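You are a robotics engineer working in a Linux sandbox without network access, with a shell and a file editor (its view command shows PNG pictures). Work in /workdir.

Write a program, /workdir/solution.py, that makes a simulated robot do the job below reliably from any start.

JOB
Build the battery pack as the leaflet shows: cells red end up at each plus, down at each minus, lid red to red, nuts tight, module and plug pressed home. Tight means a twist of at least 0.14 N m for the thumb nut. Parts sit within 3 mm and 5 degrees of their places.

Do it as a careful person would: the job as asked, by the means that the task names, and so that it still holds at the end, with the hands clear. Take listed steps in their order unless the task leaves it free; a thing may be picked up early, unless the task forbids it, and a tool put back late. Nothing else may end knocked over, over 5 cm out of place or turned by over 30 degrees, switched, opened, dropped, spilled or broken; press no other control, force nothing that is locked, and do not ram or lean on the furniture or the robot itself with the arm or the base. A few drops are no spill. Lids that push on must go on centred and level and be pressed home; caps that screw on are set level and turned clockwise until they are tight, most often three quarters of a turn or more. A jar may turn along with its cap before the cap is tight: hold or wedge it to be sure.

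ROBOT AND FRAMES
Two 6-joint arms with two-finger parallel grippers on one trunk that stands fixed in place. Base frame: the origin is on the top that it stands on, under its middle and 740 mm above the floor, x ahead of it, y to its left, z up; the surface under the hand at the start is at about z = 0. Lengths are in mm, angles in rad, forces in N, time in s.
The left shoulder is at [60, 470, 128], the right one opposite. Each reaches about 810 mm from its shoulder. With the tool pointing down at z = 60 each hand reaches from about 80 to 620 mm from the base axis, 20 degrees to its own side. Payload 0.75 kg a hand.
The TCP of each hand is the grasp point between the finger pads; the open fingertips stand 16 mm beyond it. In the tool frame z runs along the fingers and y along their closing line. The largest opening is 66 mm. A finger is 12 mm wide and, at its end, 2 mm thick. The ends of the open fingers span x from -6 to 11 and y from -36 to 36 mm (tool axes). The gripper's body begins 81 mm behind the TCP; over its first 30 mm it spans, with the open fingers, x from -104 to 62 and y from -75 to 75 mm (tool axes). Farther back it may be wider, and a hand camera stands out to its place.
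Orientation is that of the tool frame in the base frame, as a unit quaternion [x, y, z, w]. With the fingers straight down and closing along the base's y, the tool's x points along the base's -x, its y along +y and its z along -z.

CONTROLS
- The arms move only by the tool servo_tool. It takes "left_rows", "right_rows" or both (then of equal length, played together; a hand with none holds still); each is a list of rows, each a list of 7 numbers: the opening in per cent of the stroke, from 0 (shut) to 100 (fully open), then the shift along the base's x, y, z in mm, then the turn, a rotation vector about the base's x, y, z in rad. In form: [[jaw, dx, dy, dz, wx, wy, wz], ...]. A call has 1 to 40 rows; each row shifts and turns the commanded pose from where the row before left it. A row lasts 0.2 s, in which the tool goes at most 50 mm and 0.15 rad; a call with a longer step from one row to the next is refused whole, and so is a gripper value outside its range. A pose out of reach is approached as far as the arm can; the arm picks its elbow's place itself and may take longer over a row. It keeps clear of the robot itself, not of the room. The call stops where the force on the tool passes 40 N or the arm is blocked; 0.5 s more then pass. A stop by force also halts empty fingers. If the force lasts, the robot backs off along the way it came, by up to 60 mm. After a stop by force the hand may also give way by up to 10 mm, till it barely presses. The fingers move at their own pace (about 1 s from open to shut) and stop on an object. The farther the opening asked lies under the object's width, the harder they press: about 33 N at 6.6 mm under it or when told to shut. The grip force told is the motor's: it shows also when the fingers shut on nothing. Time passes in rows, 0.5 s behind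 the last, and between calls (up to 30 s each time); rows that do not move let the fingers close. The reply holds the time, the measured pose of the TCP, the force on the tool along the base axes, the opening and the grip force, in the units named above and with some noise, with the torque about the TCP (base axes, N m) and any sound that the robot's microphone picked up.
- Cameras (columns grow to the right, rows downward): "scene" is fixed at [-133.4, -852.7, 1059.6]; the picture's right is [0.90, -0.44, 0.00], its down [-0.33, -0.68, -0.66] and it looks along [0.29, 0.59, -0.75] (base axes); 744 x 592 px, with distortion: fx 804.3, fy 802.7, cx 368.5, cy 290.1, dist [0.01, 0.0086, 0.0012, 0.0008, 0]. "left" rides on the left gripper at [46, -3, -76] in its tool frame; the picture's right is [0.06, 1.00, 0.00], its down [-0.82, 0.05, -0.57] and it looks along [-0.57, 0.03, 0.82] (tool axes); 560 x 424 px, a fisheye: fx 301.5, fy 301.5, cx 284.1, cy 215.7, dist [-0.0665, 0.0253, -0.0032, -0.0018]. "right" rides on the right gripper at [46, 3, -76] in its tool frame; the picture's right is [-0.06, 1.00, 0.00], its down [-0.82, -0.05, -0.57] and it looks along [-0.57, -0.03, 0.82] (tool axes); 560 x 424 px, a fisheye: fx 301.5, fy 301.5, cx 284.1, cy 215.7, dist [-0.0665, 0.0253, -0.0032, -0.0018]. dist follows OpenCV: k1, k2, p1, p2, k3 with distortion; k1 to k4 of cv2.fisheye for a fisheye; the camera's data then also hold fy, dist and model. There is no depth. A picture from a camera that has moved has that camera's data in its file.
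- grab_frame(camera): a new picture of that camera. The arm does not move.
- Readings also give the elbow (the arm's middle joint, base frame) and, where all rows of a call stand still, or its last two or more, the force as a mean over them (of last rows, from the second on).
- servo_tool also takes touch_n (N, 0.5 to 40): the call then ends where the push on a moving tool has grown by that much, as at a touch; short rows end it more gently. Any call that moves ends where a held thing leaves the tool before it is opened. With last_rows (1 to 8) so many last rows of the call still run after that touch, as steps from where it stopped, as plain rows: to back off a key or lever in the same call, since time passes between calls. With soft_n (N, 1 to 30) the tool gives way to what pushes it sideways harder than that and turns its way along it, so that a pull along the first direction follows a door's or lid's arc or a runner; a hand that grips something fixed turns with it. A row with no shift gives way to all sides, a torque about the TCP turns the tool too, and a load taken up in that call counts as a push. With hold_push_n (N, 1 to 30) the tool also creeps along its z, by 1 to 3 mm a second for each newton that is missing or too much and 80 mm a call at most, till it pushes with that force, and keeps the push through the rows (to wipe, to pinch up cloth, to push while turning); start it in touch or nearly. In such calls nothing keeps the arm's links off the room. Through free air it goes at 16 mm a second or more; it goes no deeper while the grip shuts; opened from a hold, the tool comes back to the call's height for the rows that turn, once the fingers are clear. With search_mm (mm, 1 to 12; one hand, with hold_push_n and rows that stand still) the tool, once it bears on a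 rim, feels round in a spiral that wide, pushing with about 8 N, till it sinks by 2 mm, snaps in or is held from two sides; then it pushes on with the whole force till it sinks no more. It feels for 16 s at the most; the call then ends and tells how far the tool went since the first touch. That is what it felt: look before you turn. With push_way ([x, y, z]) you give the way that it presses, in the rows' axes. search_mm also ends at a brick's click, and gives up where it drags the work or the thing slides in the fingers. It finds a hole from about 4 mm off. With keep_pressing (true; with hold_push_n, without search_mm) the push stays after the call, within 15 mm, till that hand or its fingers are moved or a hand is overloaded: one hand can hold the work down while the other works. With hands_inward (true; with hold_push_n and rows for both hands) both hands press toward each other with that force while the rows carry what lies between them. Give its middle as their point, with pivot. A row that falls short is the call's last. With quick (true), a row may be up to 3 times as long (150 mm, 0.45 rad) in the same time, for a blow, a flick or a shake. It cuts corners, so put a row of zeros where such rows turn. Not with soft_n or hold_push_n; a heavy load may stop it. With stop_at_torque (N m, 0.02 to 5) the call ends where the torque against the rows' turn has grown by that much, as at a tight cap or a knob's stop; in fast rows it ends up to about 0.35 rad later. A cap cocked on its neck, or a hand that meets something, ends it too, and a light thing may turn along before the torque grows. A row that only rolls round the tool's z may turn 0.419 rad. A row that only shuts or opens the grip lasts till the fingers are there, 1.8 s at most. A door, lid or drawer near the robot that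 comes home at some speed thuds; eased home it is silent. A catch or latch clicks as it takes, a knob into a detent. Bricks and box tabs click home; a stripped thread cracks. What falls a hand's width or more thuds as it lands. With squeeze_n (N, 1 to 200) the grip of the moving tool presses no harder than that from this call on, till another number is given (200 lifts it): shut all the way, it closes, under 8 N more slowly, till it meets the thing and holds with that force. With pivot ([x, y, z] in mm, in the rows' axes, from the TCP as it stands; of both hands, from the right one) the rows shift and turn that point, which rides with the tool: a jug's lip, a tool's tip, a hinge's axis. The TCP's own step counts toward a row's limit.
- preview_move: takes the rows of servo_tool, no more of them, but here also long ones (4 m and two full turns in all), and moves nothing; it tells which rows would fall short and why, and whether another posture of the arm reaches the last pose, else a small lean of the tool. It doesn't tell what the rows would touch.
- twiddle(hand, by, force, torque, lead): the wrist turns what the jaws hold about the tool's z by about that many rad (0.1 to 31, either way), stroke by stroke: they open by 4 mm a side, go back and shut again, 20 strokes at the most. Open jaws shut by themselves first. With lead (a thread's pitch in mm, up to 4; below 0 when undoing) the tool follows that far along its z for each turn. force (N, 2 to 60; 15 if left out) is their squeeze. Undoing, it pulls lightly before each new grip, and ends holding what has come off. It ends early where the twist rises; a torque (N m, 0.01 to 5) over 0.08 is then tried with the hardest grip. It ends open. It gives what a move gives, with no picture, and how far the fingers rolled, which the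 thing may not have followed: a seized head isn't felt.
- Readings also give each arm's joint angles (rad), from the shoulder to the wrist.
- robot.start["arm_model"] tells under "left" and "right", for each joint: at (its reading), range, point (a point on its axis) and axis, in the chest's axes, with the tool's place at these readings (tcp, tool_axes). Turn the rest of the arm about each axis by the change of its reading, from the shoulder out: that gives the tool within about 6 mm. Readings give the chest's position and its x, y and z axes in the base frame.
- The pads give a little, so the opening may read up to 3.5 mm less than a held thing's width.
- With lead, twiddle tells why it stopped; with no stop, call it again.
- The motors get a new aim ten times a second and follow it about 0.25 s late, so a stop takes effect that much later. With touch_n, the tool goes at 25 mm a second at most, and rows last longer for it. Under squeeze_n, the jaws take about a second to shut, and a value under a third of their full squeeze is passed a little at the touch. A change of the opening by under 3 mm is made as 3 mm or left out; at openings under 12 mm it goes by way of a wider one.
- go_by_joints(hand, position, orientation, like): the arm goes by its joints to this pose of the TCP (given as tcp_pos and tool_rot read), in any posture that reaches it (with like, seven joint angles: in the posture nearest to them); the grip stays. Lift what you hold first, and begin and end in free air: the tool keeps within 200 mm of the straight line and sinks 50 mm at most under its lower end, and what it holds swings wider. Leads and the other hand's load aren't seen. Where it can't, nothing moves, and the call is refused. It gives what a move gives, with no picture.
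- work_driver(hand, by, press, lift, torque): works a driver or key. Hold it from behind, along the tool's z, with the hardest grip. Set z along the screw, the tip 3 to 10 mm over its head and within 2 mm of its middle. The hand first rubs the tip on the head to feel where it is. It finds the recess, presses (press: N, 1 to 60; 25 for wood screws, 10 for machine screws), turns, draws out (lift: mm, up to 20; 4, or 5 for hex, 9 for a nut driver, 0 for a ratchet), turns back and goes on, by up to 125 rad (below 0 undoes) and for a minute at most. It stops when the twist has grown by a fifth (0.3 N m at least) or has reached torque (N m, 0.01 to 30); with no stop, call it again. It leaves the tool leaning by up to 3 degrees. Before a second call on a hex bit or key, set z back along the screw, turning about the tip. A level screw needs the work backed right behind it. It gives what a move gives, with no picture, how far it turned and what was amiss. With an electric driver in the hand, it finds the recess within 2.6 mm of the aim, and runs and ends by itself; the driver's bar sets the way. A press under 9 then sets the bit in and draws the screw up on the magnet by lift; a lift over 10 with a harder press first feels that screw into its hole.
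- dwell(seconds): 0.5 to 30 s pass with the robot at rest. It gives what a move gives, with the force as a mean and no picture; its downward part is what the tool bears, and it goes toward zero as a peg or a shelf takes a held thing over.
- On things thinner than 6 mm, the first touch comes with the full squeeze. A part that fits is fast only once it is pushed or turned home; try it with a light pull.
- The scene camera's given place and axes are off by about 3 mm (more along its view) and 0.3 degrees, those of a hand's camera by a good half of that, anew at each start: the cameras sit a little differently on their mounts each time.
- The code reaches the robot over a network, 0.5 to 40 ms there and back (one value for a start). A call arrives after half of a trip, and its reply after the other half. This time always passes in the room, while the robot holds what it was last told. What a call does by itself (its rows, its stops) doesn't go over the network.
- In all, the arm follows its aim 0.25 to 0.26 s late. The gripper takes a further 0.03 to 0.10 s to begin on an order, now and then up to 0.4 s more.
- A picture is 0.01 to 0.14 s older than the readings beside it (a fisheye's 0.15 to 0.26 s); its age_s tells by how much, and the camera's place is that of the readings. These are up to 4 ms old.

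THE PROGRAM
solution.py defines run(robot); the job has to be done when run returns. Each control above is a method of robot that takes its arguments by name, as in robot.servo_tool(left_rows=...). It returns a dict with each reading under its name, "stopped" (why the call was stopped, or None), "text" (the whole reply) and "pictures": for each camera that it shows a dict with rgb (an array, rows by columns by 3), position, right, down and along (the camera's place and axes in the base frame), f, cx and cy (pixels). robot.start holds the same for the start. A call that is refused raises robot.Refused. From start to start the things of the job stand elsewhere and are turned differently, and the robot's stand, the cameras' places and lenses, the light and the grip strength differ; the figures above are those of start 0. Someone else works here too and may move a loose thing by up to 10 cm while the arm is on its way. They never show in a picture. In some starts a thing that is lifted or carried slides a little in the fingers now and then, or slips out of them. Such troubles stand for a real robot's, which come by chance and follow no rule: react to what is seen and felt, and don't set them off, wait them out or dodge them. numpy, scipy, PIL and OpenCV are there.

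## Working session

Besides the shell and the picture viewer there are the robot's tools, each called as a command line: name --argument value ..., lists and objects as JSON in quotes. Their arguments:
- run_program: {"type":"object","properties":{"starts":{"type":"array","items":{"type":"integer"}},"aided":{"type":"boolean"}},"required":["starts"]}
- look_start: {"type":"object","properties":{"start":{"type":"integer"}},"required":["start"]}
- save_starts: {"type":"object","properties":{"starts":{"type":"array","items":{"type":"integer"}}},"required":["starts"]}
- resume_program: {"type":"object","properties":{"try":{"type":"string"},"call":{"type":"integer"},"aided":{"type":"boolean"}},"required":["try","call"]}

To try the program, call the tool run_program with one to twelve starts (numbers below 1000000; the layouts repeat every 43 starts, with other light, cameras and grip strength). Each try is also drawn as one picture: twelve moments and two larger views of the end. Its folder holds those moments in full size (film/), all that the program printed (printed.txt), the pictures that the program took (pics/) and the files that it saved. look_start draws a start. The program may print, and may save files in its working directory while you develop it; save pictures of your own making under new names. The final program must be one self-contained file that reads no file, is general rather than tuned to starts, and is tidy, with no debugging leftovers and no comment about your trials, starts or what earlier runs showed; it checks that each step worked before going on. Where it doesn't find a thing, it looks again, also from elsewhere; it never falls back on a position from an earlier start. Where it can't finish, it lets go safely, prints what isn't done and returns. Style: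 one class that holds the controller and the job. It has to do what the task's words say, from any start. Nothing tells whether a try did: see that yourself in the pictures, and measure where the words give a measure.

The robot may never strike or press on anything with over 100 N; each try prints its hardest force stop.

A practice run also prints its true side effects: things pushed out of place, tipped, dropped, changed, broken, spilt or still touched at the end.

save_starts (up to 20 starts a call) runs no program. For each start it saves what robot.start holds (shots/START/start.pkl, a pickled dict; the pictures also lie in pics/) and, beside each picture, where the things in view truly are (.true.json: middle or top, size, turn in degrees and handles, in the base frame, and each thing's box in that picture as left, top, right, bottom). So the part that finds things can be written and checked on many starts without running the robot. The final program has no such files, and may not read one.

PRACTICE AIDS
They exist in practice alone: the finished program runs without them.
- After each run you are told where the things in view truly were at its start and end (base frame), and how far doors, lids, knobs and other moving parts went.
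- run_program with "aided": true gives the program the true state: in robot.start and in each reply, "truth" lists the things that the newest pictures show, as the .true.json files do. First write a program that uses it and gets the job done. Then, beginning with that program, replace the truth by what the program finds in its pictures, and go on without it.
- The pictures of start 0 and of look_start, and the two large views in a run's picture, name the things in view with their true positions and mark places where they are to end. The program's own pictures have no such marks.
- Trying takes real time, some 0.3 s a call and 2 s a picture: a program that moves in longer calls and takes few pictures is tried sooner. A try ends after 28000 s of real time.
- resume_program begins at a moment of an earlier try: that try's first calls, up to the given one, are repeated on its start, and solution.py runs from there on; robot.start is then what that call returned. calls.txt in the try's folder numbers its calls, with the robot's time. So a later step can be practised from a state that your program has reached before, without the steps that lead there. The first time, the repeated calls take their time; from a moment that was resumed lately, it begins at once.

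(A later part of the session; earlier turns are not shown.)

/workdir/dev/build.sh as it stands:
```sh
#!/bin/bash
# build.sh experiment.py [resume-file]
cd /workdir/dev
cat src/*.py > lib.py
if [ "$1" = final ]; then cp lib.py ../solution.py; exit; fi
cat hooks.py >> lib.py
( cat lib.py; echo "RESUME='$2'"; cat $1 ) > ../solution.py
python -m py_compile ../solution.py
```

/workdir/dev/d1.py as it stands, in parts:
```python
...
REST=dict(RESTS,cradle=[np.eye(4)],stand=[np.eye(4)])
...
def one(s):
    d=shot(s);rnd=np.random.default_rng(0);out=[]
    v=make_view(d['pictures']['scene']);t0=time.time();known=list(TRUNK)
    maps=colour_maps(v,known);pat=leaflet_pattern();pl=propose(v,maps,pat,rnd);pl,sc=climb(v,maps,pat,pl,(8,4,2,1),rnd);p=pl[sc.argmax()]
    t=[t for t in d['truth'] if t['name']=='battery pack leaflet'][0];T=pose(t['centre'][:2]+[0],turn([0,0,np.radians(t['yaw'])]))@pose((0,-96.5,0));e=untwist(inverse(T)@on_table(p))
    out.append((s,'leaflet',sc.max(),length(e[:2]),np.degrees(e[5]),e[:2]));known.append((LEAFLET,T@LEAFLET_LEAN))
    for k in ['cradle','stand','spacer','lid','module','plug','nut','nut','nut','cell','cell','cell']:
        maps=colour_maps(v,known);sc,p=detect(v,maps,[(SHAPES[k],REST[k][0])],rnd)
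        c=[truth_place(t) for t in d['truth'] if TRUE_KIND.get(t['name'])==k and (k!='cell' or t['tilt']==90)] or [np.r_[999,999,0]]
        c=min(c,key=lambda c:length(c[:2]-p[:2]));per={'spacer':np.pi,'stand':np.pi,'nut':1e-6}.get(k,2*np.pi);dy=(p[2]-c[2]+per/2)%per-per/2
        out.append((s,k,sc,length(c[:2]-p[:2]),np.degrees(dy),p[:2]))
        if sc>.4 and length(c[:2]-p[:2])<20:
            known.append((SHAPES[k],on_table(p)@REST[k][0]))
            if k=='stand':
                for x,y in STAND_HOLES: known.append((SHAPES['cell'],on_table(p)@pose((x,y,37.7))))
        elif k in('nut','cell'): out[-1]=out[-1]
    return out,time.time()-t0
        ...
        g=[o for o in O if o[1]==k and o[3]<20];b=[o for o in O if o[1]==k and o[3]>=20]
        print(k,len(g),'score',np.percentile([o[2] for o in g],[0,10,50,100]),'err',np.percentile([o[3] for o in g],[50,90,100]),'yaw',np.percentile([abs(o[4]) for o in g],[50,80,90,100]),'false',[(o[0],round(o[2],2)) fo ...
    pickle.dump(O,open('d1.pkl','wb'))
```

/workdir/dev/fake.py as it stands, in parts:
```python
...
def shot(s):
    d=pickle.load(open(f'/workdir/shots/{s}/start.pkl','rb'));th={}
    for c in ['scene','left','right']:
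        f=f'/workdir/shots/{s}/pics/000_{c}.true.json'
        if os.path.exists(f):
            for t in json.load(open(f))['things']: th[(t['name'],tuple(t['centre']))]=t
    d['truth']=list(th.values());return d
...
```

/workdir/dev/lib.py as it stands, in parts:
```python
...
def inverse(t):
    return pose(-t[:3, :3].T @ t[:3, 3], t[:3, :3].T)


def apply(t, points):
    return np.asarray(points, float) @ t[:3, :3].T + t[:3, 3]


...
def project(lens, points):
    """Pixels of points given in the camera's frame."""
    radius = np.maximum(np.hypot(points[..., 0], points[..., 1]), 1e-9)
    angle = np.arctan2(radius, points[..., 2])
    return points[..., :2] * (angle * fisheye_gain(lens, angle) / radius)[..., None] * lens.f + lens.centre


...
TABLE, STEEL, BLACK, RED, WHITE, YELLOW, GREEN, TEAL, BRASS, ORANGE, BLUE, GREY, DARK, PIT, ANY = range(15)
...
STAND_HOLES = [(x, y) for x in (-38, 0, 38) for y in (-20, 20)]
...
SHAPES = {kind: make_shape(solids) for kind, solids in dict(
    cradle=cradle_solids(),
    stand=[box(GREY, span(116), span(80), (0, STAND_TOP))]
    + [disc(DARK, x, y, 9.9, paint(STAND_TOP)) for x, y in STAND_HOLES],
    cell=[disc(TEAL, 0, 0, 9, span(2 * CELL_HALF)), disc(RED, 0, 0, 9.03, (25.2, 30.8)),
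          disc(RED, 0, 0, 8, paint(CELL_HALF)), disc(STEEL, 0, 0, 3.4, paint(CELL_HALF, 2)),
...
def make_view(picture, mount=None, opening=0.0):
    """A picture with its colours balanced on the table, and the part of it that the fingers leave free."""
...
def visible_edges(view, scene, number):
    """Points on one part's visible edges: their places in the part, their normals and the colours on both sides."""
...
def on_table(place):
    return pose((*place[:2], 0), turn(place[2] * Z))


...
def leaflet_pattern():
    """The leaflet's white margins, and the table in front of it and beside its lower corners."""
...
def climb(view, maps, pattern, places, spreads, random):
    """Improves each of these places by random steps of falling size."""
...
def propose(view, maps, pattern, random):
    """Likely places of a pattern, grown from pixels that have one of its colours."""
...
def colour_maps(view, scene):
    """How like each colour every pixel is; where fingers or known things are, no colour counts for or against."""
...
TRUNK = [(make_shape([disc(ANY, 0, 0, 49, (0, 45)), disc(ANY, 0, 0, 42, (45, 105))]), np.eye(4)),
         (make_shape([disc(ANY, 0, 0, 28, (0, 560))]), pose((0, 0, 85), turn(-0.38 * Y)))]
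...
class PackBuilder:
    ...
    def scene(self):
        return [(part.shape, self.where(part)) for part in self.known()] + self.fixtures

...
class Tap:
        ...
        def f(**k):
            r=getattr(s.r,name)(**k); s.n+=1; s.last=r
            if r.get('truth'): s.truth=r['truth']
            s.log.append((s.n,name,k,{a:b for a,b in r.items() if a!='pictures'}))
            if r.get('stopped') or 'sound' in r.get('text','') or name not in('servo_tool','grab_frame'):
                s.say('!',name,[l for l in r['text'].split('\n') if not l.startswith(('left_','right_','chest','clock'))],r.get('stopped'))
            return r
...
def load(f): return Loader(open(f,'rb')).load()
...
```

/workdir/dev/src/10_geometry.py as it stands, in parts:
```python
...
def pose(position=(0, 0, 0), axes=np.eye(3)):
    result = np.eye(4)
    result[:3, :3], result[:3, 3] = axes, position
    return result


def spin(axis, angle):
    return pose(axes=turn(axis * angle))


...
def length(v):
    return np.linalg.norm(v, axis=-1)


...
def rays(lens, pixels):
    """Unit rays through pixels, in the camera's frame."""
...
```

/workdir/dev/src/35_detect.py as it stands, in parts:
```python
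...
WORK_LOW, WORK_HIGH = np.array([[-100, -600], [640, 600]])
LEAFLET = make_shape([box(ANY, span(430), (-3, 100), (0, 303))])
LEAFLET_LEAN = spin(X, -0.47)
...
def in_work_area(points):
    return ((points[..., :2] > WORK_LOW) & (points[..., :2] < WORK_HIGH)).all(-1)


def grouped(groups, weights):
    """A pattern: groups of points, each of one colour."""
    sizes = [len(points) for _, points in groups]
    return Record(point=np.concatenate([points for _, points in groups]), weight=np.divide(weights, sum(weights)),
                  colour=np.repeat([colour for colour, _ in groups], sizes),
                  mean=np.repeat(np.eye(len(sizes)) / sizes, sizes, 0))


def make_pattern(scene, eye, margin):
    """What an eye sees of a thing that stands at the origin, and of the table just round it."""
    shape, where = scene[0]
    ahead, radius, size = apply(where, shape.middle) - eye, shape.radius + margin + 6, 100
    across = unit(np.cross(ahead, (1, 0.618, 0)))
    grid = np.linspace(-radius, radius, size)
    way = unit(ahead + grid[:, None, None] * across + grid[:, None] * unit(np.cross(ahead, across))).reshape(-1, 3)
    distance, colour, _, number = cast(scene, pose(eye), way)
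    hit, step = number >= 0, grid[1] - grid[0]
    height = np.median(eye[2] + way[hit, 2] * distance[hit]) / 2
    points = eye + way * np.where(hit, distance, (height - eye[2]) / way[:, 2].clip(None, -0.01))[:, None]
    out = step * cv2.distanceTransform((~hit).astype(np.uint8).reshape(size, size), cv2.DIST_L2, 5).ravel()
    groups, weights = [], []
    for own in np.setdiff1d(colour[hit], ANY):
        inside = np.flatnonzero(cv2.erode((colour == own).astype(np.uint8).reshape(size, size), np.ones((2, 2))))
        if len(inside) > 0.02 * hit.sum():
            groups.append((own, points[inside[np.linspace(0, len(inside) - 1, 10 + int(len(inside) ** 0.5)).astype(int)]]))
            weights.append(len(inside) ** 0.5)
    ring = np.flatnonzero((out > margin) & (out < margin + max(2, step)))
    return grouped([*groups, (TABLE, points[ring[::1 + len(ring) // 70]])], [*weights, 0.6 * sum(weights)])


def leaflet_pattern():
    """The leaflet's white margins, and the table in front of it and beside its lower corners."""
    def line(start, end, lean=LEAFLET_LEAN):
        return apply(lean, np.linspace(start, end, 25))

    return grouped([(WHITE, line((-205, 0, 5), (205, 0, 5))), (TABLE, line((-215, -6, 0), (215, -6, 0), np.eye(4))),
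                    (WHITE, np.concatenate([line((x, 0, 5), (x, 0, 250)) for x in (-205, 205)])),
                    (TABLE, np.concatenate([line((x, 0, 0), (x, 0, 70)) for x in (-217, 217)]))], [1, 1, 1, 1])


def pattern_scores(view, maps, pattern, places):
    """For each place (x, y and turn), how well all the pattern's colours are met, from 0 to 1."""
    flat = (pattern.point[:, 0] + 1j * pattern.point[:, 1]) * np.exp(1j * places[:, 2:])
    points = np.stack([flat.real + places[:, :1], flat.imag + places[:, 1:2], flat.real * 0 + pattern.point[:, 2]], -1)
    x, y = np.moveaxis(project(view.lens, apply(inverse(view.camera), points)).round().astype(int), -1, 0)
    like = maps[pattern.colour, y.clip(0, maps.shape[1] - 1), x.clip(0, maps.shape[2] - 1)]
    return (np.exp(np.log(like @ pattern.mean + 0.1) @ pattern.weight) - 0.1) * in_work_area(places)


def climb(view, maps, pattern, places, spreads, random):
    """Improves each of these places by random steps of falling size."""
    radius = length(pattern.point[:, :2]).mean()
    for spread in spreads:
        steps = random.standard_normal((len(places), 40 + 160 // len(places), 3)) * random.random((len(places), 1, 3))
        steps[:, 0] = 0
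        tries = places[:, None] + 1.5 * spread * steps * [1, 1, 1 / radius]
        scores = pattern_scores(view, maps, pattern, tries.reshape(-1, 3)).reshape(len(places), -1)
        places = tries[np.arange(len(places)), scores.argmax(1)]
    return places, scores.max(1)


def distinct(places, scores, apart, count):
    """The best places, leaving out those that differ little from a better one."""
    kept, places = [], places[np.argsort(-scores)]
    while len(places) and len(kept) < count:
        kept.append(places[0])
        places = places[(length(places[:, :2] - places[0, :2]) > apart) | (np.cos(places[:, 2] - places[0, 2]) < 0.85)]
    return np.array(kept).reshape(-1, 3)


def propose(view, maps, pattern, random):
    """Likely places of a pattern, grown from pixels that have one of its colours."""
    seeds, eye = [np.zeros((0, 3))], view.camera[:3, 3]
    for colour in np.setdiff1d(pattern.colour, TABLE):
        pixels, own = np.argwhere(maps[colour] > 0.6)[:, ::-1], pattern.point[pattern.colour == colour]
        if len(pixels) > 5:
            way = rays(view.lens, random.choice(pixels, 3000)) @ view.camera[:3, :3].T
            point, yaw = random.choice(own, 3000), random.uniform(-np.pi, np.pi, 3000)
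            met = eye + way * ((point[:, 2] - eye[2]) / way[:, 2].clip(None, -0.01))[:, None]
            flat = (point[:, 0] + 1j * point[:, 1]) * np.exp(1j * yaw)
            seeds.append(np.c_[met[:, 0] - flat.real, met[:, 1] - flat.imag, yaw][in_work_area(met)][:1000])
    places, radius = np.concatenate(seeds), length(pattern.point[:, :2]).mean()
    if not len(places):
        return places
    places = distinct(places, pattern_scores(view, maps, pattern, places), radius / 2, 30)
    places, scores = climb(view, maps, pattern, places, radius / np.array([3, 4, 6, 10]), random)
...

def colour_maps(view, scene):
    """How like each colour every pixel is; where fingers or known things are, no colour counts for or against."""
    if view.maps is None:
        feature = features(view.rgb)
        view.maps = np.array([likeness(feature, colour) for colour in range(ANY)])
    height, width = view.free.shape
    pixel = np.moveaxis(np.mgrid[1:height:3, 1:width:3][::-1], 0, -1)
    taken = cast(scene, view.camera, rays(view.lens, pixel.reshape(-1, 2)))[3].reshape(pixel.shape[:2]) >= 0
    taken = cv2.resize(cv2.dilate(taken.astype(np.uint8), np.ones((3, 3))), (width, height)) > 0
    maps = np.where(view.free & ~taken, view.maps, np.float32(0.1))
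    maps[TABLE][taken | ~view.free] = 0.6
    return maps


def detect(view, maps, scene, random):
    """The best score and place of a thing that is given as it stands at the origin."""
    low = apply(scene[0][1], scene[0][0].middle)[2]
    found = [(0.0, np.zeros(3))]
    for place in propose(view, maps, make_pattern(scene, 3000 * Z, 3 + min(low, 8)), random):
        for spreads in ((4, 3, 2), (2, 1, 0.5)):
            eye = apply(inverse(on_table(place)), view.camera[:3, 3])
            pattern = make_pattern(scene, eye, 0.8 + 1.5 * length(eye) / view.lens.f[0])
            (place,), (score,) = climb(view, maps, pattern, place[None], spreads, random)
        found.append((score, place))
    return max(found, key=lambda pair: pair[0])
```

View /workdir/dev/m1.png

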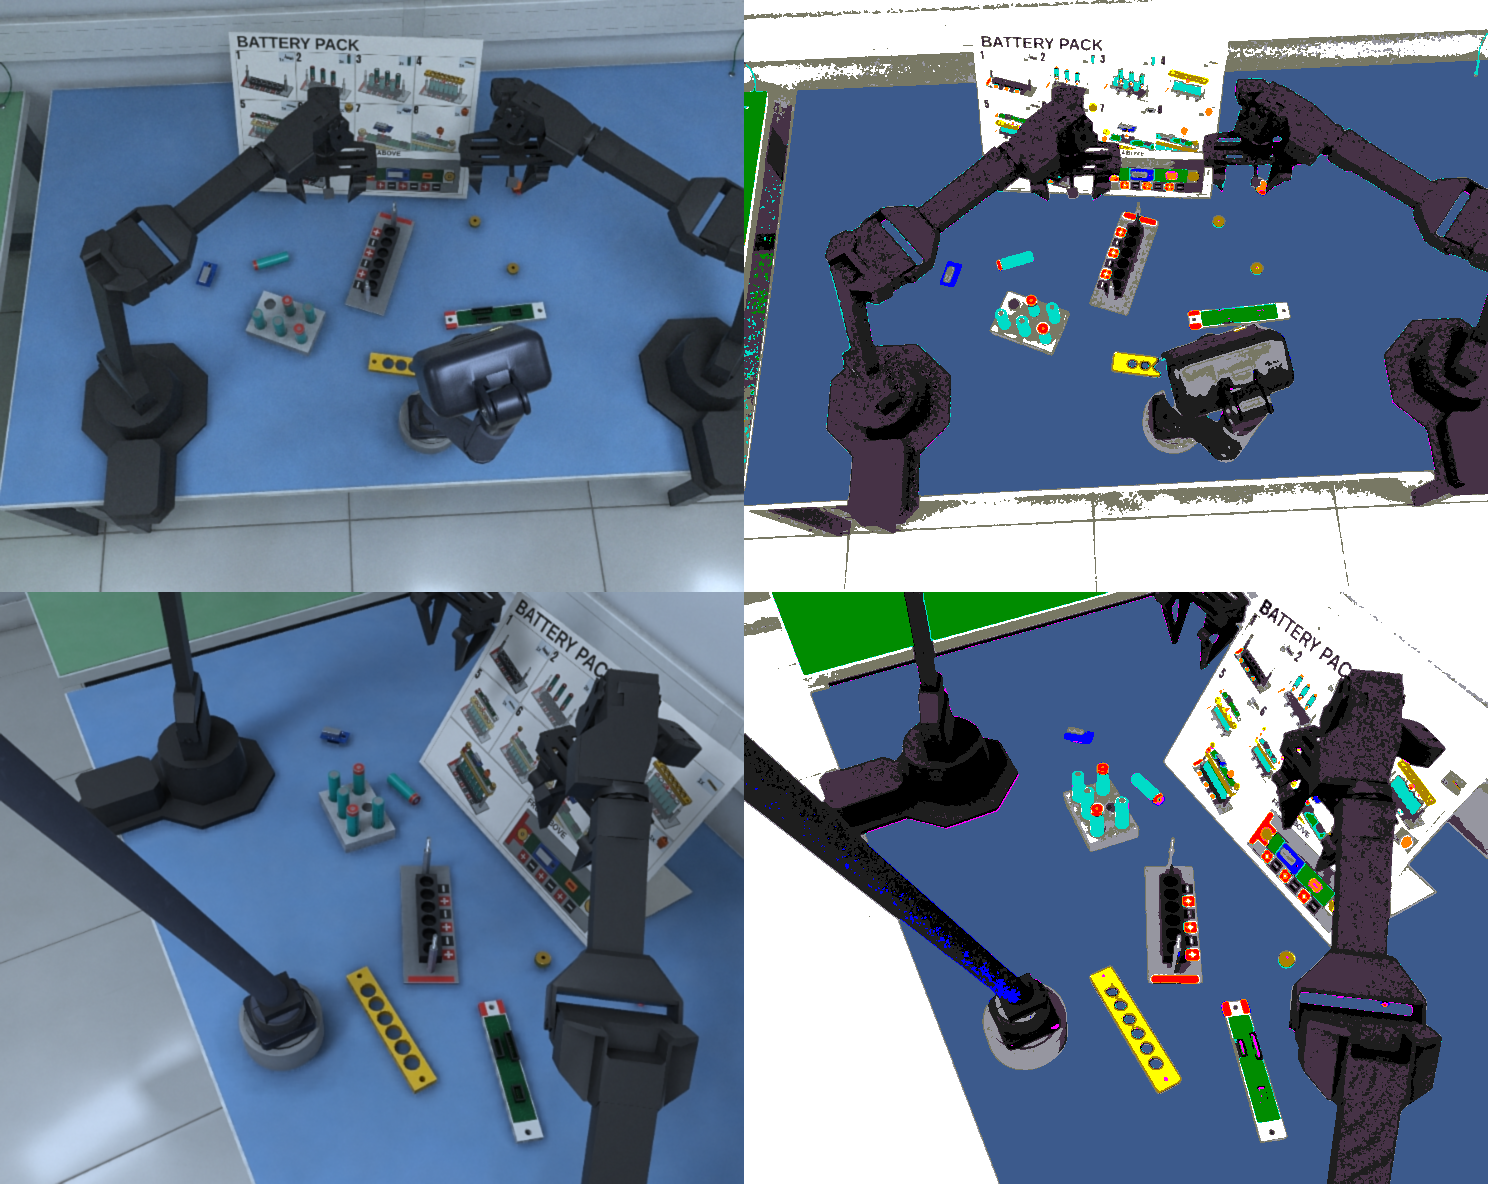

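```bash
cd /workdir/dev; cat > ed.py <<'E'
def sub(f,a,b):
    s=open(f).read();assert s.count(a)==1,(f,a,s.count(a));open(f,'w').write(s.replace(a,b))
E
python - <<'E'
from ed import sub
sub('src/35_detect.py','''for colour in range(ANY)])
''','''for colour in range(ANY)])
        view.maps *= (view.maps / view.maps.max(0)) ** 3
''')
sub('src/35_detect.py','weights.append(len(inside) ** 0.5)','weights.append(len(inside) ** 0.35)')
sub('d1.py','sc,p=detect(v,maps,[(SHAPES[k],REST[k][0])],rnd)',"sc,p=detect(v,maps,[(SHAPES[k],REST[k][0])]+[(SHAPES['cell'],pose((x,y,37.7))@spin(X,np.pi)) for x,y in STAND_HOLES if k=='stand'],rnd)")
s=open('d1.py').read().replace('<20','<28').replace('>=20','>=28').replace('round(o[2],2))','round(float(o[2]),2),int(o[3]))');open('d1.py','w').write(s)
E
export OMP_NUM_THREADS=1; ./build.sh x8.py; time python d1.py 0 47
```

```text
time 2.030077636241913
leaflet 10 score [0.71 0.74 0.81 0.93] err [ 7.09 11.34 25.17] yaw [0.3  0.64 0.68 0.99] false [(21, 0.82, 546), (43, 0.76, 320), (39, 0.76, 328), (31, 0.75, 559), (5, 0.74, 309)]
cradle 39 score [0.6  0.79 0.92 0.99] err [ 6.74 14.   19.46] yaw [0.44 0.87 1.11 3.24] false [(10, 0.76, 44)]
stand 23 score [0.5  0.56 0.61 0.88] err [17.43 24.35 26.29] yaw [ 5.65 88.31 89.14 89.79] false [(1, 0.64, 28), (31, 0.61, 35), (25, 0.6, 29), (27, 0.6, 28), (35, 0.6, 43)]
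spacer 35 score [0.55 0.74 0.93 0.99] err [ 6.23  9.29 19.69] yaw [0.25 0.46 0.55 5.73] false [(33, 0.72, 65), (20, 0.68, 80), (22, 0.61, 87), (21, 0.59, 87), (42, 0.39, 218)]
lid 39 score [0.38 0.44 0.73 0.81] err [ 6.2  12.56 25.96] yaw [ 0.46  1.02  1.7  23.42] false [(30, 0.3, 405)]
module 32 score [0.47 0.52 0.62 0.95] err [ 6.78 12.61 20.8 ] yaw [  6.    64.67 156.48 178.8 ] false [(10, 0.5, 36), (23, 0.46, 28), (19, 0.41, 1022), (29, 0.38, 617), (27, 0.37, 157)]
plug 35 score [0.56 0.89 0.95 0.98] err [ 6.25 12.08 24.2 ] yaw [  4.74  10.25  24.01 174.11] false [(10, 0.48, 715), (7, 0.47, 558), (39, 0.45, 546), (32, 0.28, 590), (40, 0.0, 516)]
nut 75 score [0.34 0.46 0.6  0.82] err [ 5.96 11.85 20.22] yaw [0. 0. 0. 0.] false [(21, 0.42, 267), (42, 0.4, 227), (20, 0.38, 114), (22, 0.36, 254), (33, 0.33, 246)]
cell 34 score [0.43 0.53 0.77 0.94] err [ 7.4  14.05 25.5 ] yaw [ 84.66 147.54 166.45 173.61] false [(7, 0.68, 72), (7, 0.67, 74), (19, 0.65, 154), (20, 0.64, 153), (20, 0.64, 154)]
real	0m41.517s
user	1m20.204s
sys	0m1.099s
```

```bash
cd /workdir/dev; cat > draw.py <<'E'
from lib import *
def overlay(v,scene,img=None,color=(255,0,255),scale=1):
    img=cv2.resize(v.rgb.clip(0,255).astype(np.uint8),None,fx=scale,fy=scale,interpolation=cv2.INTER_CUBIC) if img is None else img
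    for i,(sh,T) in enumerate(scene):
        if len(sh.own) and (sh.colour!=ANY).any():
            e=visible_edges(v,scene,i)
            for p in e.pixel: cv2.circle(img,tuple(((p+.5)*scale-.5).round().astype(int).tolist()),0,color,-1)
    return img
E
cat > d2.py <<'E'
from draw import *;from fake import shot
from d1 import REST
rows=[]
for s in map(int,sys.argv[1:]):
    v=make_view(shot(s)['pictures']['scene']);rnd=np.random.default_rng(0);known=list(TRUNK)
    maps=colour_maps(v,known);pat=leaflet_pattern();pl=propose(v,maps,pat,rnd);pl,sc=climb(v,maps,pat,pl,(8,4,2,1),rnd);p=pl[sc.argmax()];print(np.c_[pl,sc])
    P=project(v.lens,apply(inverse(v.camera)@on_table(p),pat.point))
    for k in ['cradle','stand','module','cell']:
        th=[(SHAPES[k],REST[k][0])]+[(SHAPES['cell'],pose((x,y,37.7))@spin(X,np.pi)) for x,y in STAND_HOLES if k=='stand']
        sc,p=detect(v,colour_maps(v,known),th,rnd);known+=[(a,on_table(p)@b) for a,b in th];print(k,sc,p)
    img=overlay(v,known)
    for q in P: cv2.circle(img,tuple(q.astype(int).tolist()),1,(255,0,0),-1)
    rows.append(img)
cv2.imwrite('m1.png',np.hstack(rows)[...,::-1])
E
python d2.py 21 7
```

```text
[[ -98.72  192.5     1.57    0.82]
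 [ -97.06 -352.88    1.57    0.65]
 [ -46.83  116.03    0.04    0.61]
 [ -70.22  222.44   -2.71    0.59]
 [ -69.75  237.9    -0.5     0.59]
 [ -66.84 -305.42    6.04    0.56]]
cradle 0.980982534746495 [302.2   57.9    2.79]
stand 0.8299319636751618 [190.49 231.79   4.34]
module 0.905086651497169 [292.57 373.12  -0.33]
cell 0.9100373164988552 [311.83 258.73   1.83]
[[393.62 239.35  -1.96   0.65]
 [428.13 329.91  -2.19   0.64]
 [-69.42  54.78  -2.5    0.57]
 [423.9  347.42   1.44   0.56]
 [-70.69  70.99   1.1    0.54]
 [-57.22  -9.93  -0.33   0.52]]
cradle 0.9685260425483414 [241.99  68.92   1.1 ]
stand 0.5943043472988859 [221.63 271.44  -0.02]
module 0.571350394155726 [289.1  472.18  -0.79]
cell 0.8296472382139489 [332.38 305.71  -1.41]
```

View /workdir/dev/m1.png

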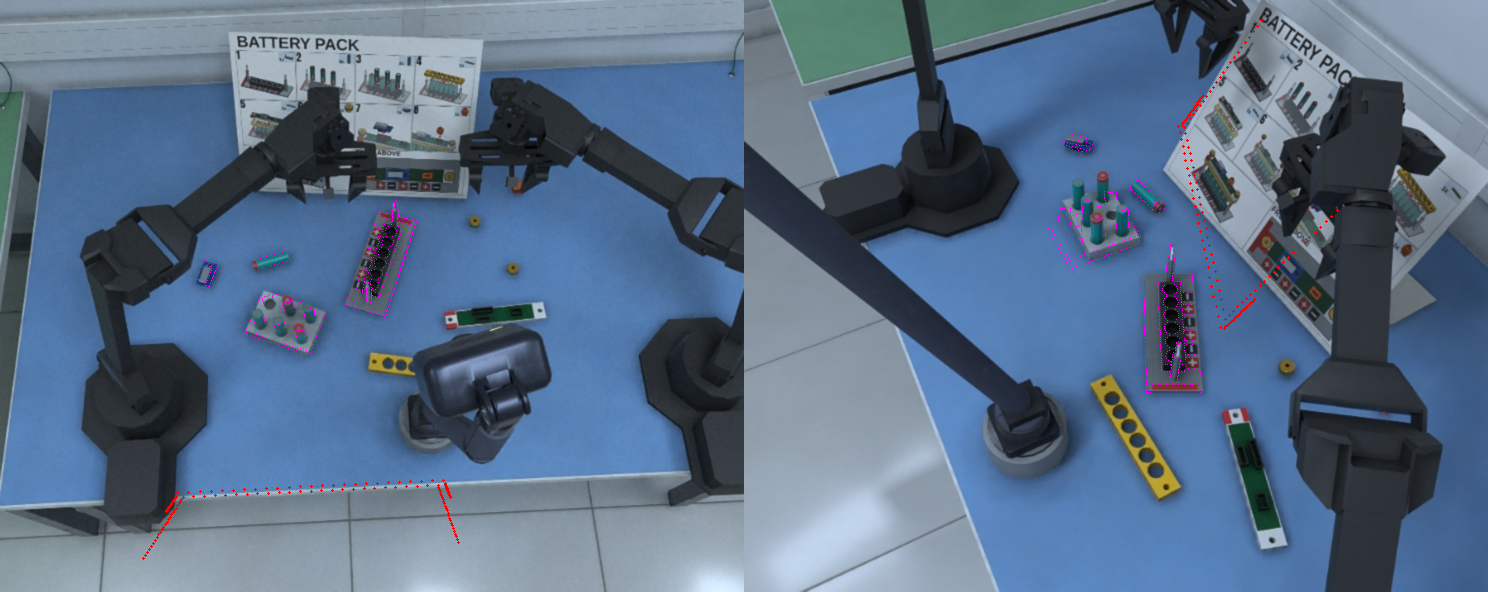

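```bash
cd /workdir/dev; python - <<'E'
s=open('src/35_detect.py').read()
a=s.index('def leaflet_pattern');b=s.index('def pattern_scores')
s=s[:a]+s[b:]
a=s.index('def distinct');b=s.index('def colour_maps')
s=s[:a]+'''def distinct(places, scores, apart, count):
    """The best places, leaving out those that lie near a better one."""
    kept, places = [], places[np.argsort(-scores)]
    while len(places) and len(kept) < count:
        kept.append(places[0])
        places = places[length(places[:, :2] - places[0, :2]) > apart]
    return np.array(kept)


def seed_places(view, maps, pattern, random):
    """Random places at which a point of a pattern meets a pixel of its colour."""
    seeds, eye = [np.zeros((1, 3))], view.camera[:3, 3]
    for colour in np.setdiff1d(pattern.colour, TABLE):
        pixels, own = np.argwhere(maps[colour] > 0.5)[:, ::-1], pattern.point[pattern.colour == colour]
        if len(pixels) > 5:
            way = rays(view.lens, random.choice(pixels, 6000)) @ view.camera[:3, :3].T
            point, yaw = random.choice(own, 6000), random.uniform(-np.pi, np.pi, 6000)
            met = eye + way * ((point[:, 2] - eye[2]) / way[:, 2].clip(None, -0.01))[:, None]
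            flat = (point[:, 0] + 1j * point[:, 1]) * np.exp(1j * yaw)
            seeds.append(np.c_[met[:, 0] - flat.real, met[:, 1] - flat.imag, yaw][in_work_area(met)][:1000])
    return np.concatenate(seeds)


'''+s[b:]
a=s.index('def detect')
s=s[:a]+'''def detect(view, maps, scene, random):
    """The best score and place of a thing that is given as it stands at the origin."""
    def improved(place, spreads):
        eye = apply(inverse(on_table(place)), view.camera[:3, 3])
        seen = make_pattern(scene, eye, 0.8 + 1.5 * length(eye) / view.lens.f[0])
        (place,), (score,) = climb(view, maps, seen, place[None], spreads, random)
        return score, place

    pattern, radius = make_pattern(scene, 3000 * Z, 10), scene[0][0].radius
    places = seed_places(view, maps, pattern, random)
    places = distinct(places, pattern_scores(view, maps, pattern, places), radius / 4, 30)
    places, scores = climb(view, maps, pattern, places, radius / np.array([4, 6, 10, 16]), random)
    if scores.max() < 0.2:
        return 0.0, places[0]
    good = scores > 0.7 * scores.max()
    found = [improved(place + [0, 0, turned], radius / np.array([4, 7, 12]))
             for place in distinct(places[good], scores[good], radius, 3) for turned in np.arange(8) * np.pi / 4]
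    for count, spreads in ((5, (4, 3, 2)), (3, (2, 1, 0.5))):
        found = [improved(place, spreads) for _, place in sorted(found, key=lambda pair: -pair[0])[:count]]
    return max(found, key=lambda pair: pair[0])


def detect_leaflet(view, maps, random):
    """The leaflet stands ahead and faces the robot; its white margins and the table round its foot give its place."""
    def line(start, end, lean=LEAFLET_LEAN):
        return apply(lean, np.linspace(start, end, 16))

    pattern = grouped([(WHITE, line((-205, 0, 5), (205, 0, 5))), (TABLE, line((-215, -6, 0), (215, -6, 0), np.eye(4))),
                       (WHITE, np.concatenate([line((x, 0, 5), (x, 0, 250)) for x in (-205, 205)])),
                       (TABLE, np.concatenate([line((x, 0, 0), (x, 0, 70)) for x in (-217, 217)]))], [1, 1, 1, 1])
    places = random.uniform((250, -350, -2.1), (560, 350, -1.05), (40000, 3))
    scores = np.concatenate([pattern_scores(view, maps, pattern, some) for some in np.split(places, 20)])
    places, scores = climb(view, maps, pattern, distinct(places, scores, 15, 30), (20, 14, 10, 7, 5, 3, 2), random)
    return scores.max(), places[scores.argmax()]
'''
open('src/35_detect.py','w').write(s)
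from ed import sub
sub('d1.py','pat=leaflet_pattern();pl=propose(v,maps,pat,rnd);pl,sc=climb(v,maps,pat,pl,(8,4,2,1),rnd);p=pl[sc.argmax()]','sc,p=detect_leaflet(v,maps,rnd)')
E
export OMP_NUM_THREADS=1; ./build.sh x8.py; time python d1.py 0 47
```

```text
time 2.993946748971939
leaflet 30 score [0.57 0.67 0.76 0.93] err [ 6.84 12.08 23.92] yaw [0.48 0.82 1.23 1.55] false [(43, 0.76, 312), (10, 0.7, 32), (37, 0.65, 118), (36, 0.65, 55), (30, 0.62, 44)]
cradle 39 score [0.63 0.79 0.93 0.99] err [ 6.11 13.65 19.3 ] yaw [0.44 0.77 0.87 1.27] false [(10, 0.77, 45)]
stand 36 score [0.52 0.64 0.77 0.88] err [ 7.42 20.5  25.69] yaw [ 1.15  2.65 11.3  88.22] false [(6, 0.65, 30), (10, 0.47, 40), (19, 0.37, 883), (29, 0.35, 633)]
spacer 36 score [0.57 0.71 0.93 0.99] err [ 6.07 14.91 22.16] yaw [0.36 0.7  1.16 5.45] false [(22, 0.69, 63), (20, 0.63, 88), (21, 0.59, 87), (42, 0.4, 234)]
lid 39 score [0.37 0.46 0.72 0.82] err [ 6.71 13.96 26.07] yaw [ 0.38  0.88  1.55 23.29] false [(30, 0.29, 342)]
module 33 score [0.47 0.52 0.61 0.95] err [ 6.82 16.93 27.99] yaw [  4.07   8.66  89.69 176.17] false [(10, 0.48, 32), (29, 0.43, 619), (19, 0.42, 1023), (14, 0.37, 675), (28, 0.36, 477)]
plug 35 score [0.55 0.9  0.95 0.98] err [ 5.97 12.74 24.39] yaw [ 4.02 10.84 21.61 94.  ] false [(10, 0.5, 703), (39, 0.44, 551), (7, 0.39, 447), (32, 0.33, 597), (40, 0.22, 516)]
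nut 74 score [0.35 0.5  0.6  0.8 ] err [ 5.38 12.94 23.01] yaw [0. 0. 0. 0.] false [(21, 0.42, 269), (42, 0.42, 227), (22, 0.39, 254), (20, 0.35, 101), (35, 0.32, 179)]
cell 42 score [0.26 0.35 0.64 0.95] err [ 7.91 22.23 27.31] yaw [ 86.76 149.78 167.22 174.33] false [(20, 0.72, 155), (20, 0.7, 156), (19, 0.68, 155), (19, 0.65, 154), (19, 0.64, 154)]
real	1m0.769s
user	1m56.349s
sys	0m0.833s
```

```bash
cd /workdir/dev; python - <<'E'
from ed import sub
sub('d1.py',"np.degrees(dy),p[:2]))","np.degrees(dy),p))");sub('d1.py',"np.degrees(e[5]),e[:2]))","np.degrees(e[5]),p))")
E
cat > d3.py <<'E'
from draw import *;from fake import shot;from d1 import REST
O=pickle.load(open('d1.pkl','rb'));tiles=[]
def tile(o):
    s,k,sc,e,dy,p=o;v=make_view(shot(s)['pictures']['scene'])
    if k=='leaflet':
        img=v.rgb.clip(0,255).astype(np.uint8).copy();P=project(v.lens,apply(inverse(v.camera)@on_table(p)@LEAFLET_LEAN,[(-210,0,0),(210,0,0),(210,0,297),(-210,0,297)]));cv2.polylines(img,[P.astype(np.int32)],True,(255,0,0),2);img=cv2.resize(img,(300,240),interpolation=cv2.INTER_AREA)
    else:
        sc_=[(SHAPES[k],on_table(p)@REST[k][0])];c=project(v.lens,apply(inverse(v.camera),np.r_[p[:2],10]));z=2 if SHAPES[k].radius>50 else 4
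        img=overlay(v,sc_,scale=z);img=cv2.getRectSubPix(img,(300,240),tuple((c*z).tolist()))
    cv2.putText(img,'%d %s %.2f e%d y%d'%(s,k,sc,e,dy),(3,14),0,.5,(255,255,0),1);return img
sel=[o for o in O if o[1]=='leaflet' and o[3]>28][:10]+sorted([o for o in O if o[1]=='lid'],key=lambda o:o[2])[1:4]+sorted([o for o in O if o[1]=='stand' and o[2]>.5],key=lambda o:-abs(o[4]))[:3]+sorted([o for o in O if o[1]=='cell' and o[3]>28],key=lambda o:-o[2])[:12:4]+sorted([o for o in O if o[1]=='module' and o[3]<28],key=lambda o:o[2])[:3]+sorted([o for o in O if o[1]=='nut' and o[3]<28],key=lambda o:o[2])[:3]
T=[tile(o) for o in sel];T+=[0*T[0]]*(-len(T)%5)
cv2.imwrite('m1.png',np.vstack([np.hstack(T[i:i+5]) for i in range(0,len(T),5)])[...,::-1])
E
python d1.py 0 47 >/dev/null; python d3.py
```

```text
(no output)
```

View /workdir/dev/m1.png

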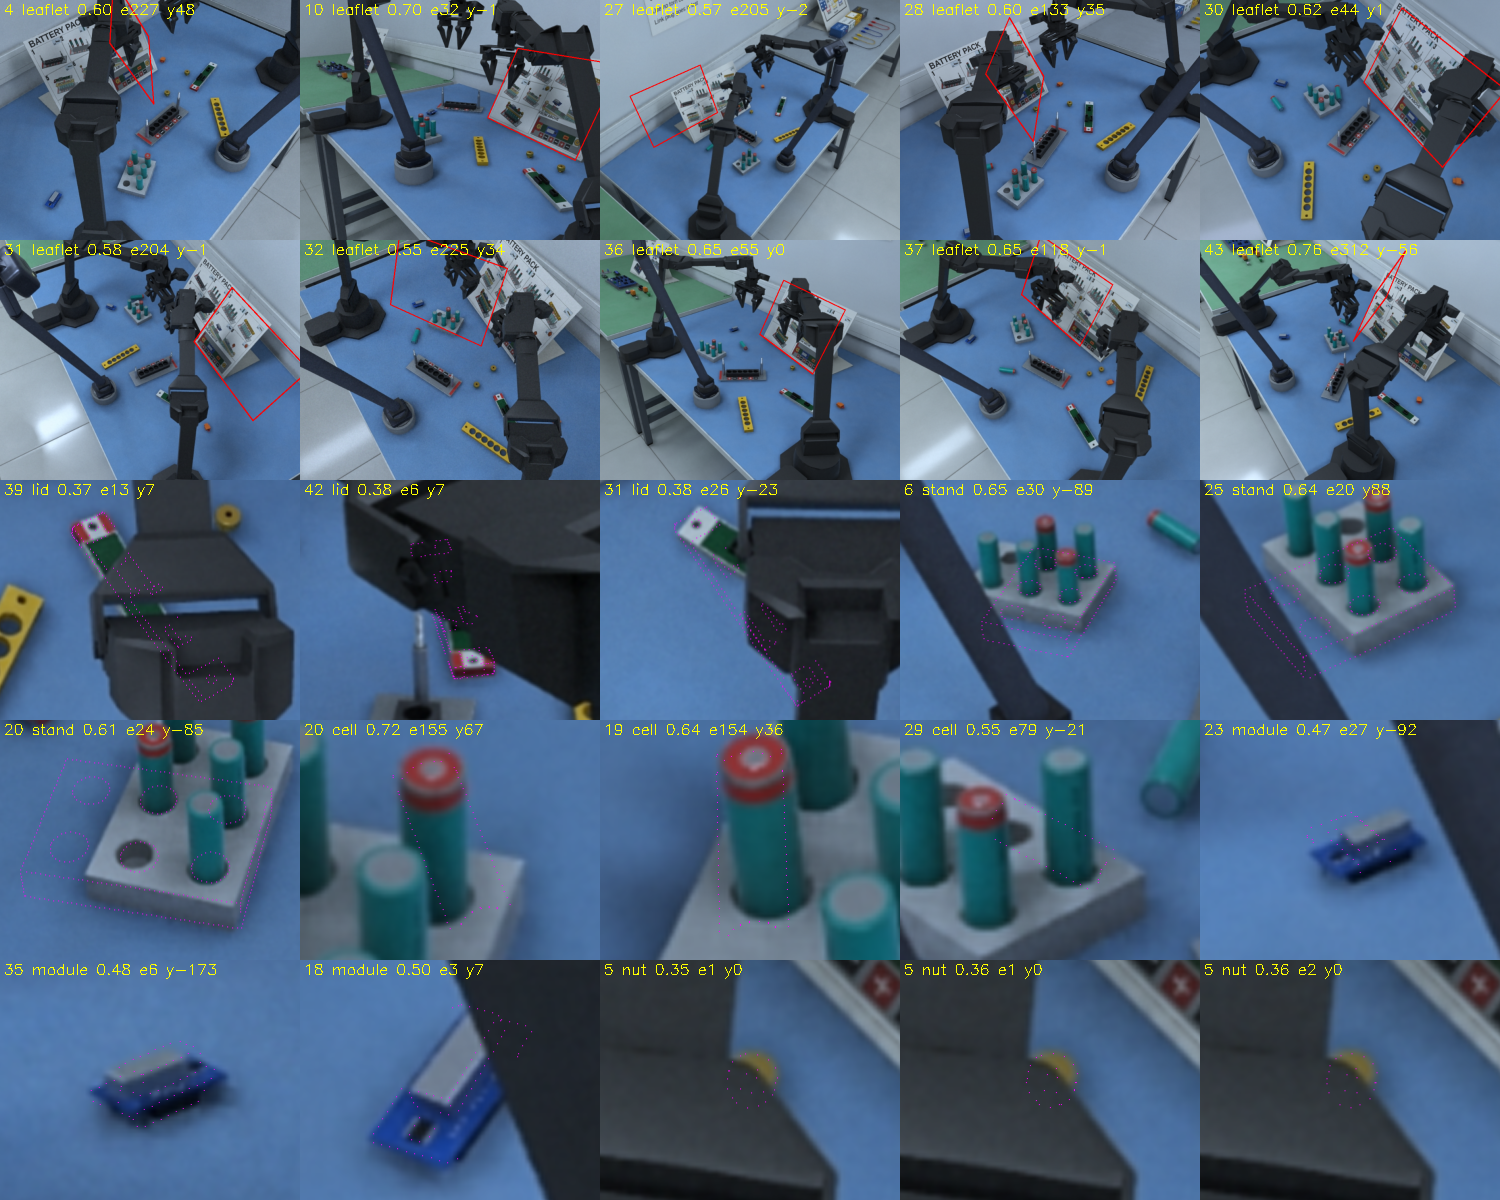

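```bash
cd /workdir/dev; python - <<'E'
from ed import sub
f='src/35_detect.py'
sub(f,'''        view.maps *= (view.maps / view.maps.max(0)) ** 3
''','''        best = view.maps.max(0)
        for family in map(list, FAMILIES):
            view.maps[family] *= (view.maps[family].max(0) / best) ** 3
''')
sub(f,'''LEAFLET = make''','''FAMILIES = [(STEEL, WHITE, GREY), (BLACK, DARK, PIT), (YELLOW, BRASS), [TABLE], [RED], [GREEN], [TEAL], [ORANGE], [BLUE]]
LEAFLET = make''')
sub(f,'''        steps = random.standard_normal((len(places), 40 + 160 // len(places), 3)) * random.random((len(places), 1, 3))
        steps[:, 0] = 0
        tries = places[:, None] + 1.5 * spread * steps * [1, 1, 1 / radius]
''','''        steps = random.standard_normal((len(places), 40 + 300 // len(places), 3))
        steps[:, 0] = 0
        tries = places[:, None] + spread * steps * [1, 1, 0.7 / radius]
''')
sub(f,"radius / np.array([4, 7, 12]))","radius / np.array([3, 5, 10]))")
sub(f,'''                       (TABLE, np.concatenate([line((x, 0, 0), (x, 0, 70)) for x in (-217, 217)]))], [1, 1, 1, 1])
''','''                       (TABLE, np.concatenate([line((x, 0, 0), (x, 0, 70)) for x in (-217, 217)])),
                       (WHITE, np.concatenate([line((-195, 0, z), (195, 0, z)) for z in (30, 80, 130, 200)])),
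                       (TABLE, line((-215, -30, 0), (215, -30, 0), np.eye(4)))], [1, 1, 1, 1, 2, 1])
    maps = np.maximum(maps, 0.5 * maps[[BLACK, DARK, PIT]].max(0))
''')
E
export OMP_NUM_THREADS=1; ./build.sh x8.py; time python d1.py 0 47
```

```text
time 4.817520469427109
leaflet 37 score [0.7  0.75 0.8  0.89] err [ 7.88 19.23 22.72] yaw [0.57 1.05 1.32 1.95] false [(43, 0.8, 291), (10, 0.8, 31), (4, 0.73, 28)]
cradle 39 score [0.71 0.86 0.95 0.99] err [ 6.47 13.3  19.24] yaw [0.48 0.94 1.19 1.95] false [(10, 0.85, 44)]
stand 37 score [0.64 0.69 0.82 0.89] err [ 6.34 11.19 23.07] yaw [0.8  1.44 1.84 3.46] false [(10, 0.51, 42), (19, 0.38, 884), (29, 0.35, 629)]
spacer 34 score [0.58 0.75 0.95 0.99] err [ 5.85  9.88 18.34] yaw [0.32 0.7  0.95 2.18] false [(4, 0.87, 38), (33, 0.7, 49), (22, 0.69, 64), (20, 0.67, 81), (21, 0.61, 85)]
lid 39 score [0.38 0.49 0.78 0.86] err [ 5.56 13.97 26.76] yaw [ 0.5   0.95  1.1  28.71] false [(30, 0.34, 163)]
module 33 score [0.5  0.5  0.62 0.96] err [ 7.21 13.48 25.62] yaw [  3.3   10.58 161.91 178.94] false [(10, 0.5, 36), (29, 0.43, 620), (19, 0.42, 1018), (33, 0.38, 700), (28, 0.36, 476)]
plug 35 score [0.58 0.91 0.95 0.98] err [ 6.7  12.45 24.44] yaw [  4.89  11.01 133.85 177.8 ] false [(10, 0.54, 702), (39, 0.45, 549), (7, 0.41, 445), (32, 0.33, 591), (40, 0.22, 516)]
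nut 73 score [0.39 0.5  0.6  0.79] err [ 6.24 12.82 22.26] yaw [0. 0. 0. 0.] false [(21, 0.53, 260), (42, 0.46, 216), (4, 0.45, 236), (20, 0.45, 100), (33, 0.42, 211)]
cell 38 score [0.32 0.5  0.67 0.94] err [ 7.53 15.58 21.63] yaw [ 90.85 149.93 166.61 175.2 ] false [(19, 0.66, 154), (19, 0.66, 154), (19, 0.63, 154), (29, 0.56, 105), (29, 0.54, 106)]
real	1m38.536s
user	2m56.962s
sys	0m1.576s
```

```bash
cd /workdir/dev; python - <<'E'
from ed import sub
f='src/35_detect.py'
sub(f,'''            view.maps[family] *= (view.maps[family].max(0) / best) ** 3
''','''            view.maps[family] = np.minimum(3 * view.maps[family], 1) * (view.maps[family].max(0) / best) ** 4
''')
E
export OMP_NUM_THREADS=1; ./build.sh x8.py; time python d1.py 0 47; python - <<'E'
from draw import *;from fake import shot;from d1 import REST
O=pickle.load(open('d1.pkl','rb'))
for k in('nut','module','cell'):
  for s,k,sc,e,dy,p in [o for o in O if o[1]==k and o[3]<15][:14:3]:
    v=make_view(shot(s)['pictures']['scene']);m=colour_maps(v,[]);eye=apply(inverse(on_table(p)),v.camera[:3,3]);pat=make_pattern([(SHAPES[k],REST[k][0])],eye,.8+1.5*length(eye)/v.lens.f[0])
    x,y=project(v.lens,apply(inverse(v.camera)@on_table(p),pat.point)).round().astype(int).T
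    print(s,k,round(sc,2),(pat.colour@pat.mean),m[pat.colour,y,x]@pat.mean,pat.weight)
E
```

```text
time 4.453824007511139
leaflet 39 score [0.74 0.77 0.83 0.93] err [ 7.74 19.32 27.49] yaw [0.63 1.23 1.48 2.94] false [(43, 0.81, 271)]
cradle 39 score [0.73 0.93 0.99 1.  ] err [ 7.02 12.11 20.9 ] yaw [0.51 0.94 1.4  2.2 ] false [(10, 0.94, 43)]
stand 37 score [0.65 0.74 0.86 0.92] err [ 6.39 10.81 23.29] yaw [0.72 1.49 1.87 5.42] false [(10, 0.61, 41), (19, 0.39, 882), (29, 0.36, 605)]
spacer 36 score [0.61 0.74 0.99 1.  ] err [ 5.98 13.45 21.96] yaw [ 0.31  0.65  0.97 13.24] false [(20, 0.76, 83), (22, 0.75, 63), (21, 0.64, 86), (42, 0.38, 213)]
lid 38 score [0.44 0.58 0.88 0.98] err [ 6.17 12.79 23.56] yaw [ 0.41  0.89  1.2  22.84] false [(31, 0.42, 36), (30, 0.36, 187)]
module 33 score [0.51 0.57 0.66 0.97] err [ 6.68 14.14 23.27] yaw [  3.18  11.07 143.53 179.43] false [(10, 0.56, 32), (29, 0.48, 620), (19, 0.46, 1014), (33, 0.44, 698), (27, 0.41, 358)]
plug 35 score [0.68 0.99 1.   1.  ] err [ 6.42 13.76 24.44] yaw [  4.53   7.54  20.94 168.84] false [(10, 0.72, 658), (39, 0.69, 551), (7, 0.62, 443), (32, 0.44, 595), (40, 0.22, 516)]
nut 74 score [0.25 0.56 0.65 0.99] err [ 7.17 14.17 23.24] yaw [0. 0. 0. 0.] false [(21, 0.67, 261), (21, 0.63, 261), (20, 0.62, 150), (42, 0.59, 216), (22, 0.55, 269)]
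cell 43 score [0.3  0.39 0.67 0.99] err [ 8.15 19.35 26.  ] yaw [ 86.58 137.38 162.76 175.44] false [(19, 0.69, 154), (19, 0.69, 154), (19, 0.68, 209), (10, 0.63, 1037), (29, 0.62, 101)]
0 nut 0.53 [ 8. 13.  0.] [0.32 0.15 0.72] [0.47 0.15 0.38]
1 nut 0.62 [ 8. 13.  0.] [0.85 0.   1.  ] [0.47 0.15 0.38]
5 nut 0.47 [ 8. 13.  0.] [0.29 0.19 0.66] [0.47 0.15 0.38]
7 nut 0.65 [ 8. 13.  0.] [0.98 0.   1.  ] [0.47 0.16 0.38]
11 nut 0.65 [ 8. 13.  0.] [0.93 0.   1.  ] [0.47 0.16 0.38]
0 module 0.62 [ 1.  2. 10.  0.] [0.67 0.   0.97 0.94] [0.25 0.14 0.23 0.38]
4 module 0.86 [ 1.  2. 10.  0.] [0.78 0.22 0.96 1.  ] [0.25 0.11 0.26 0.37]
7 module 0.61 [ 1.  2. 10.  0.] [0.6  0.   0.97 0.97] [0.25 0.14 0.23 0.38]
16 module 0.51 [ 1.  2. 10.  0.] [0.56 0.   0.64 0.59] [0.25 0.15 0.22 0.38]
20 module 0.75 [ 1.  2. 10.  0.] [0.63 0.11 1.   1.  ] [0.25 0.13 0.24 0.38]
0 cell 0.37 [3. 7. 0.] [0.   0.43 0.4 ] [0.19 0.44 0.38]
5 cell 0.95 [3. 7. 0.] [0.76 0.97 1.  ] [0.22 0.41 0.38]
11 cell 0.98 [3. 7. 0.] [0.95 0.93 1.  ] [0.18 0.44 0.38]
17 cell 0.93 [3. 7. 0.] [0.46 0.99 1.  ] [0.2  0.42 0.37]
21 cell 0.99 [3. 7. 0.] [1.   0.98 1.  ] [0.18 0.44 0.37]
real	1m30.936s
user	2m55.078s
sys	0m1.119s
```

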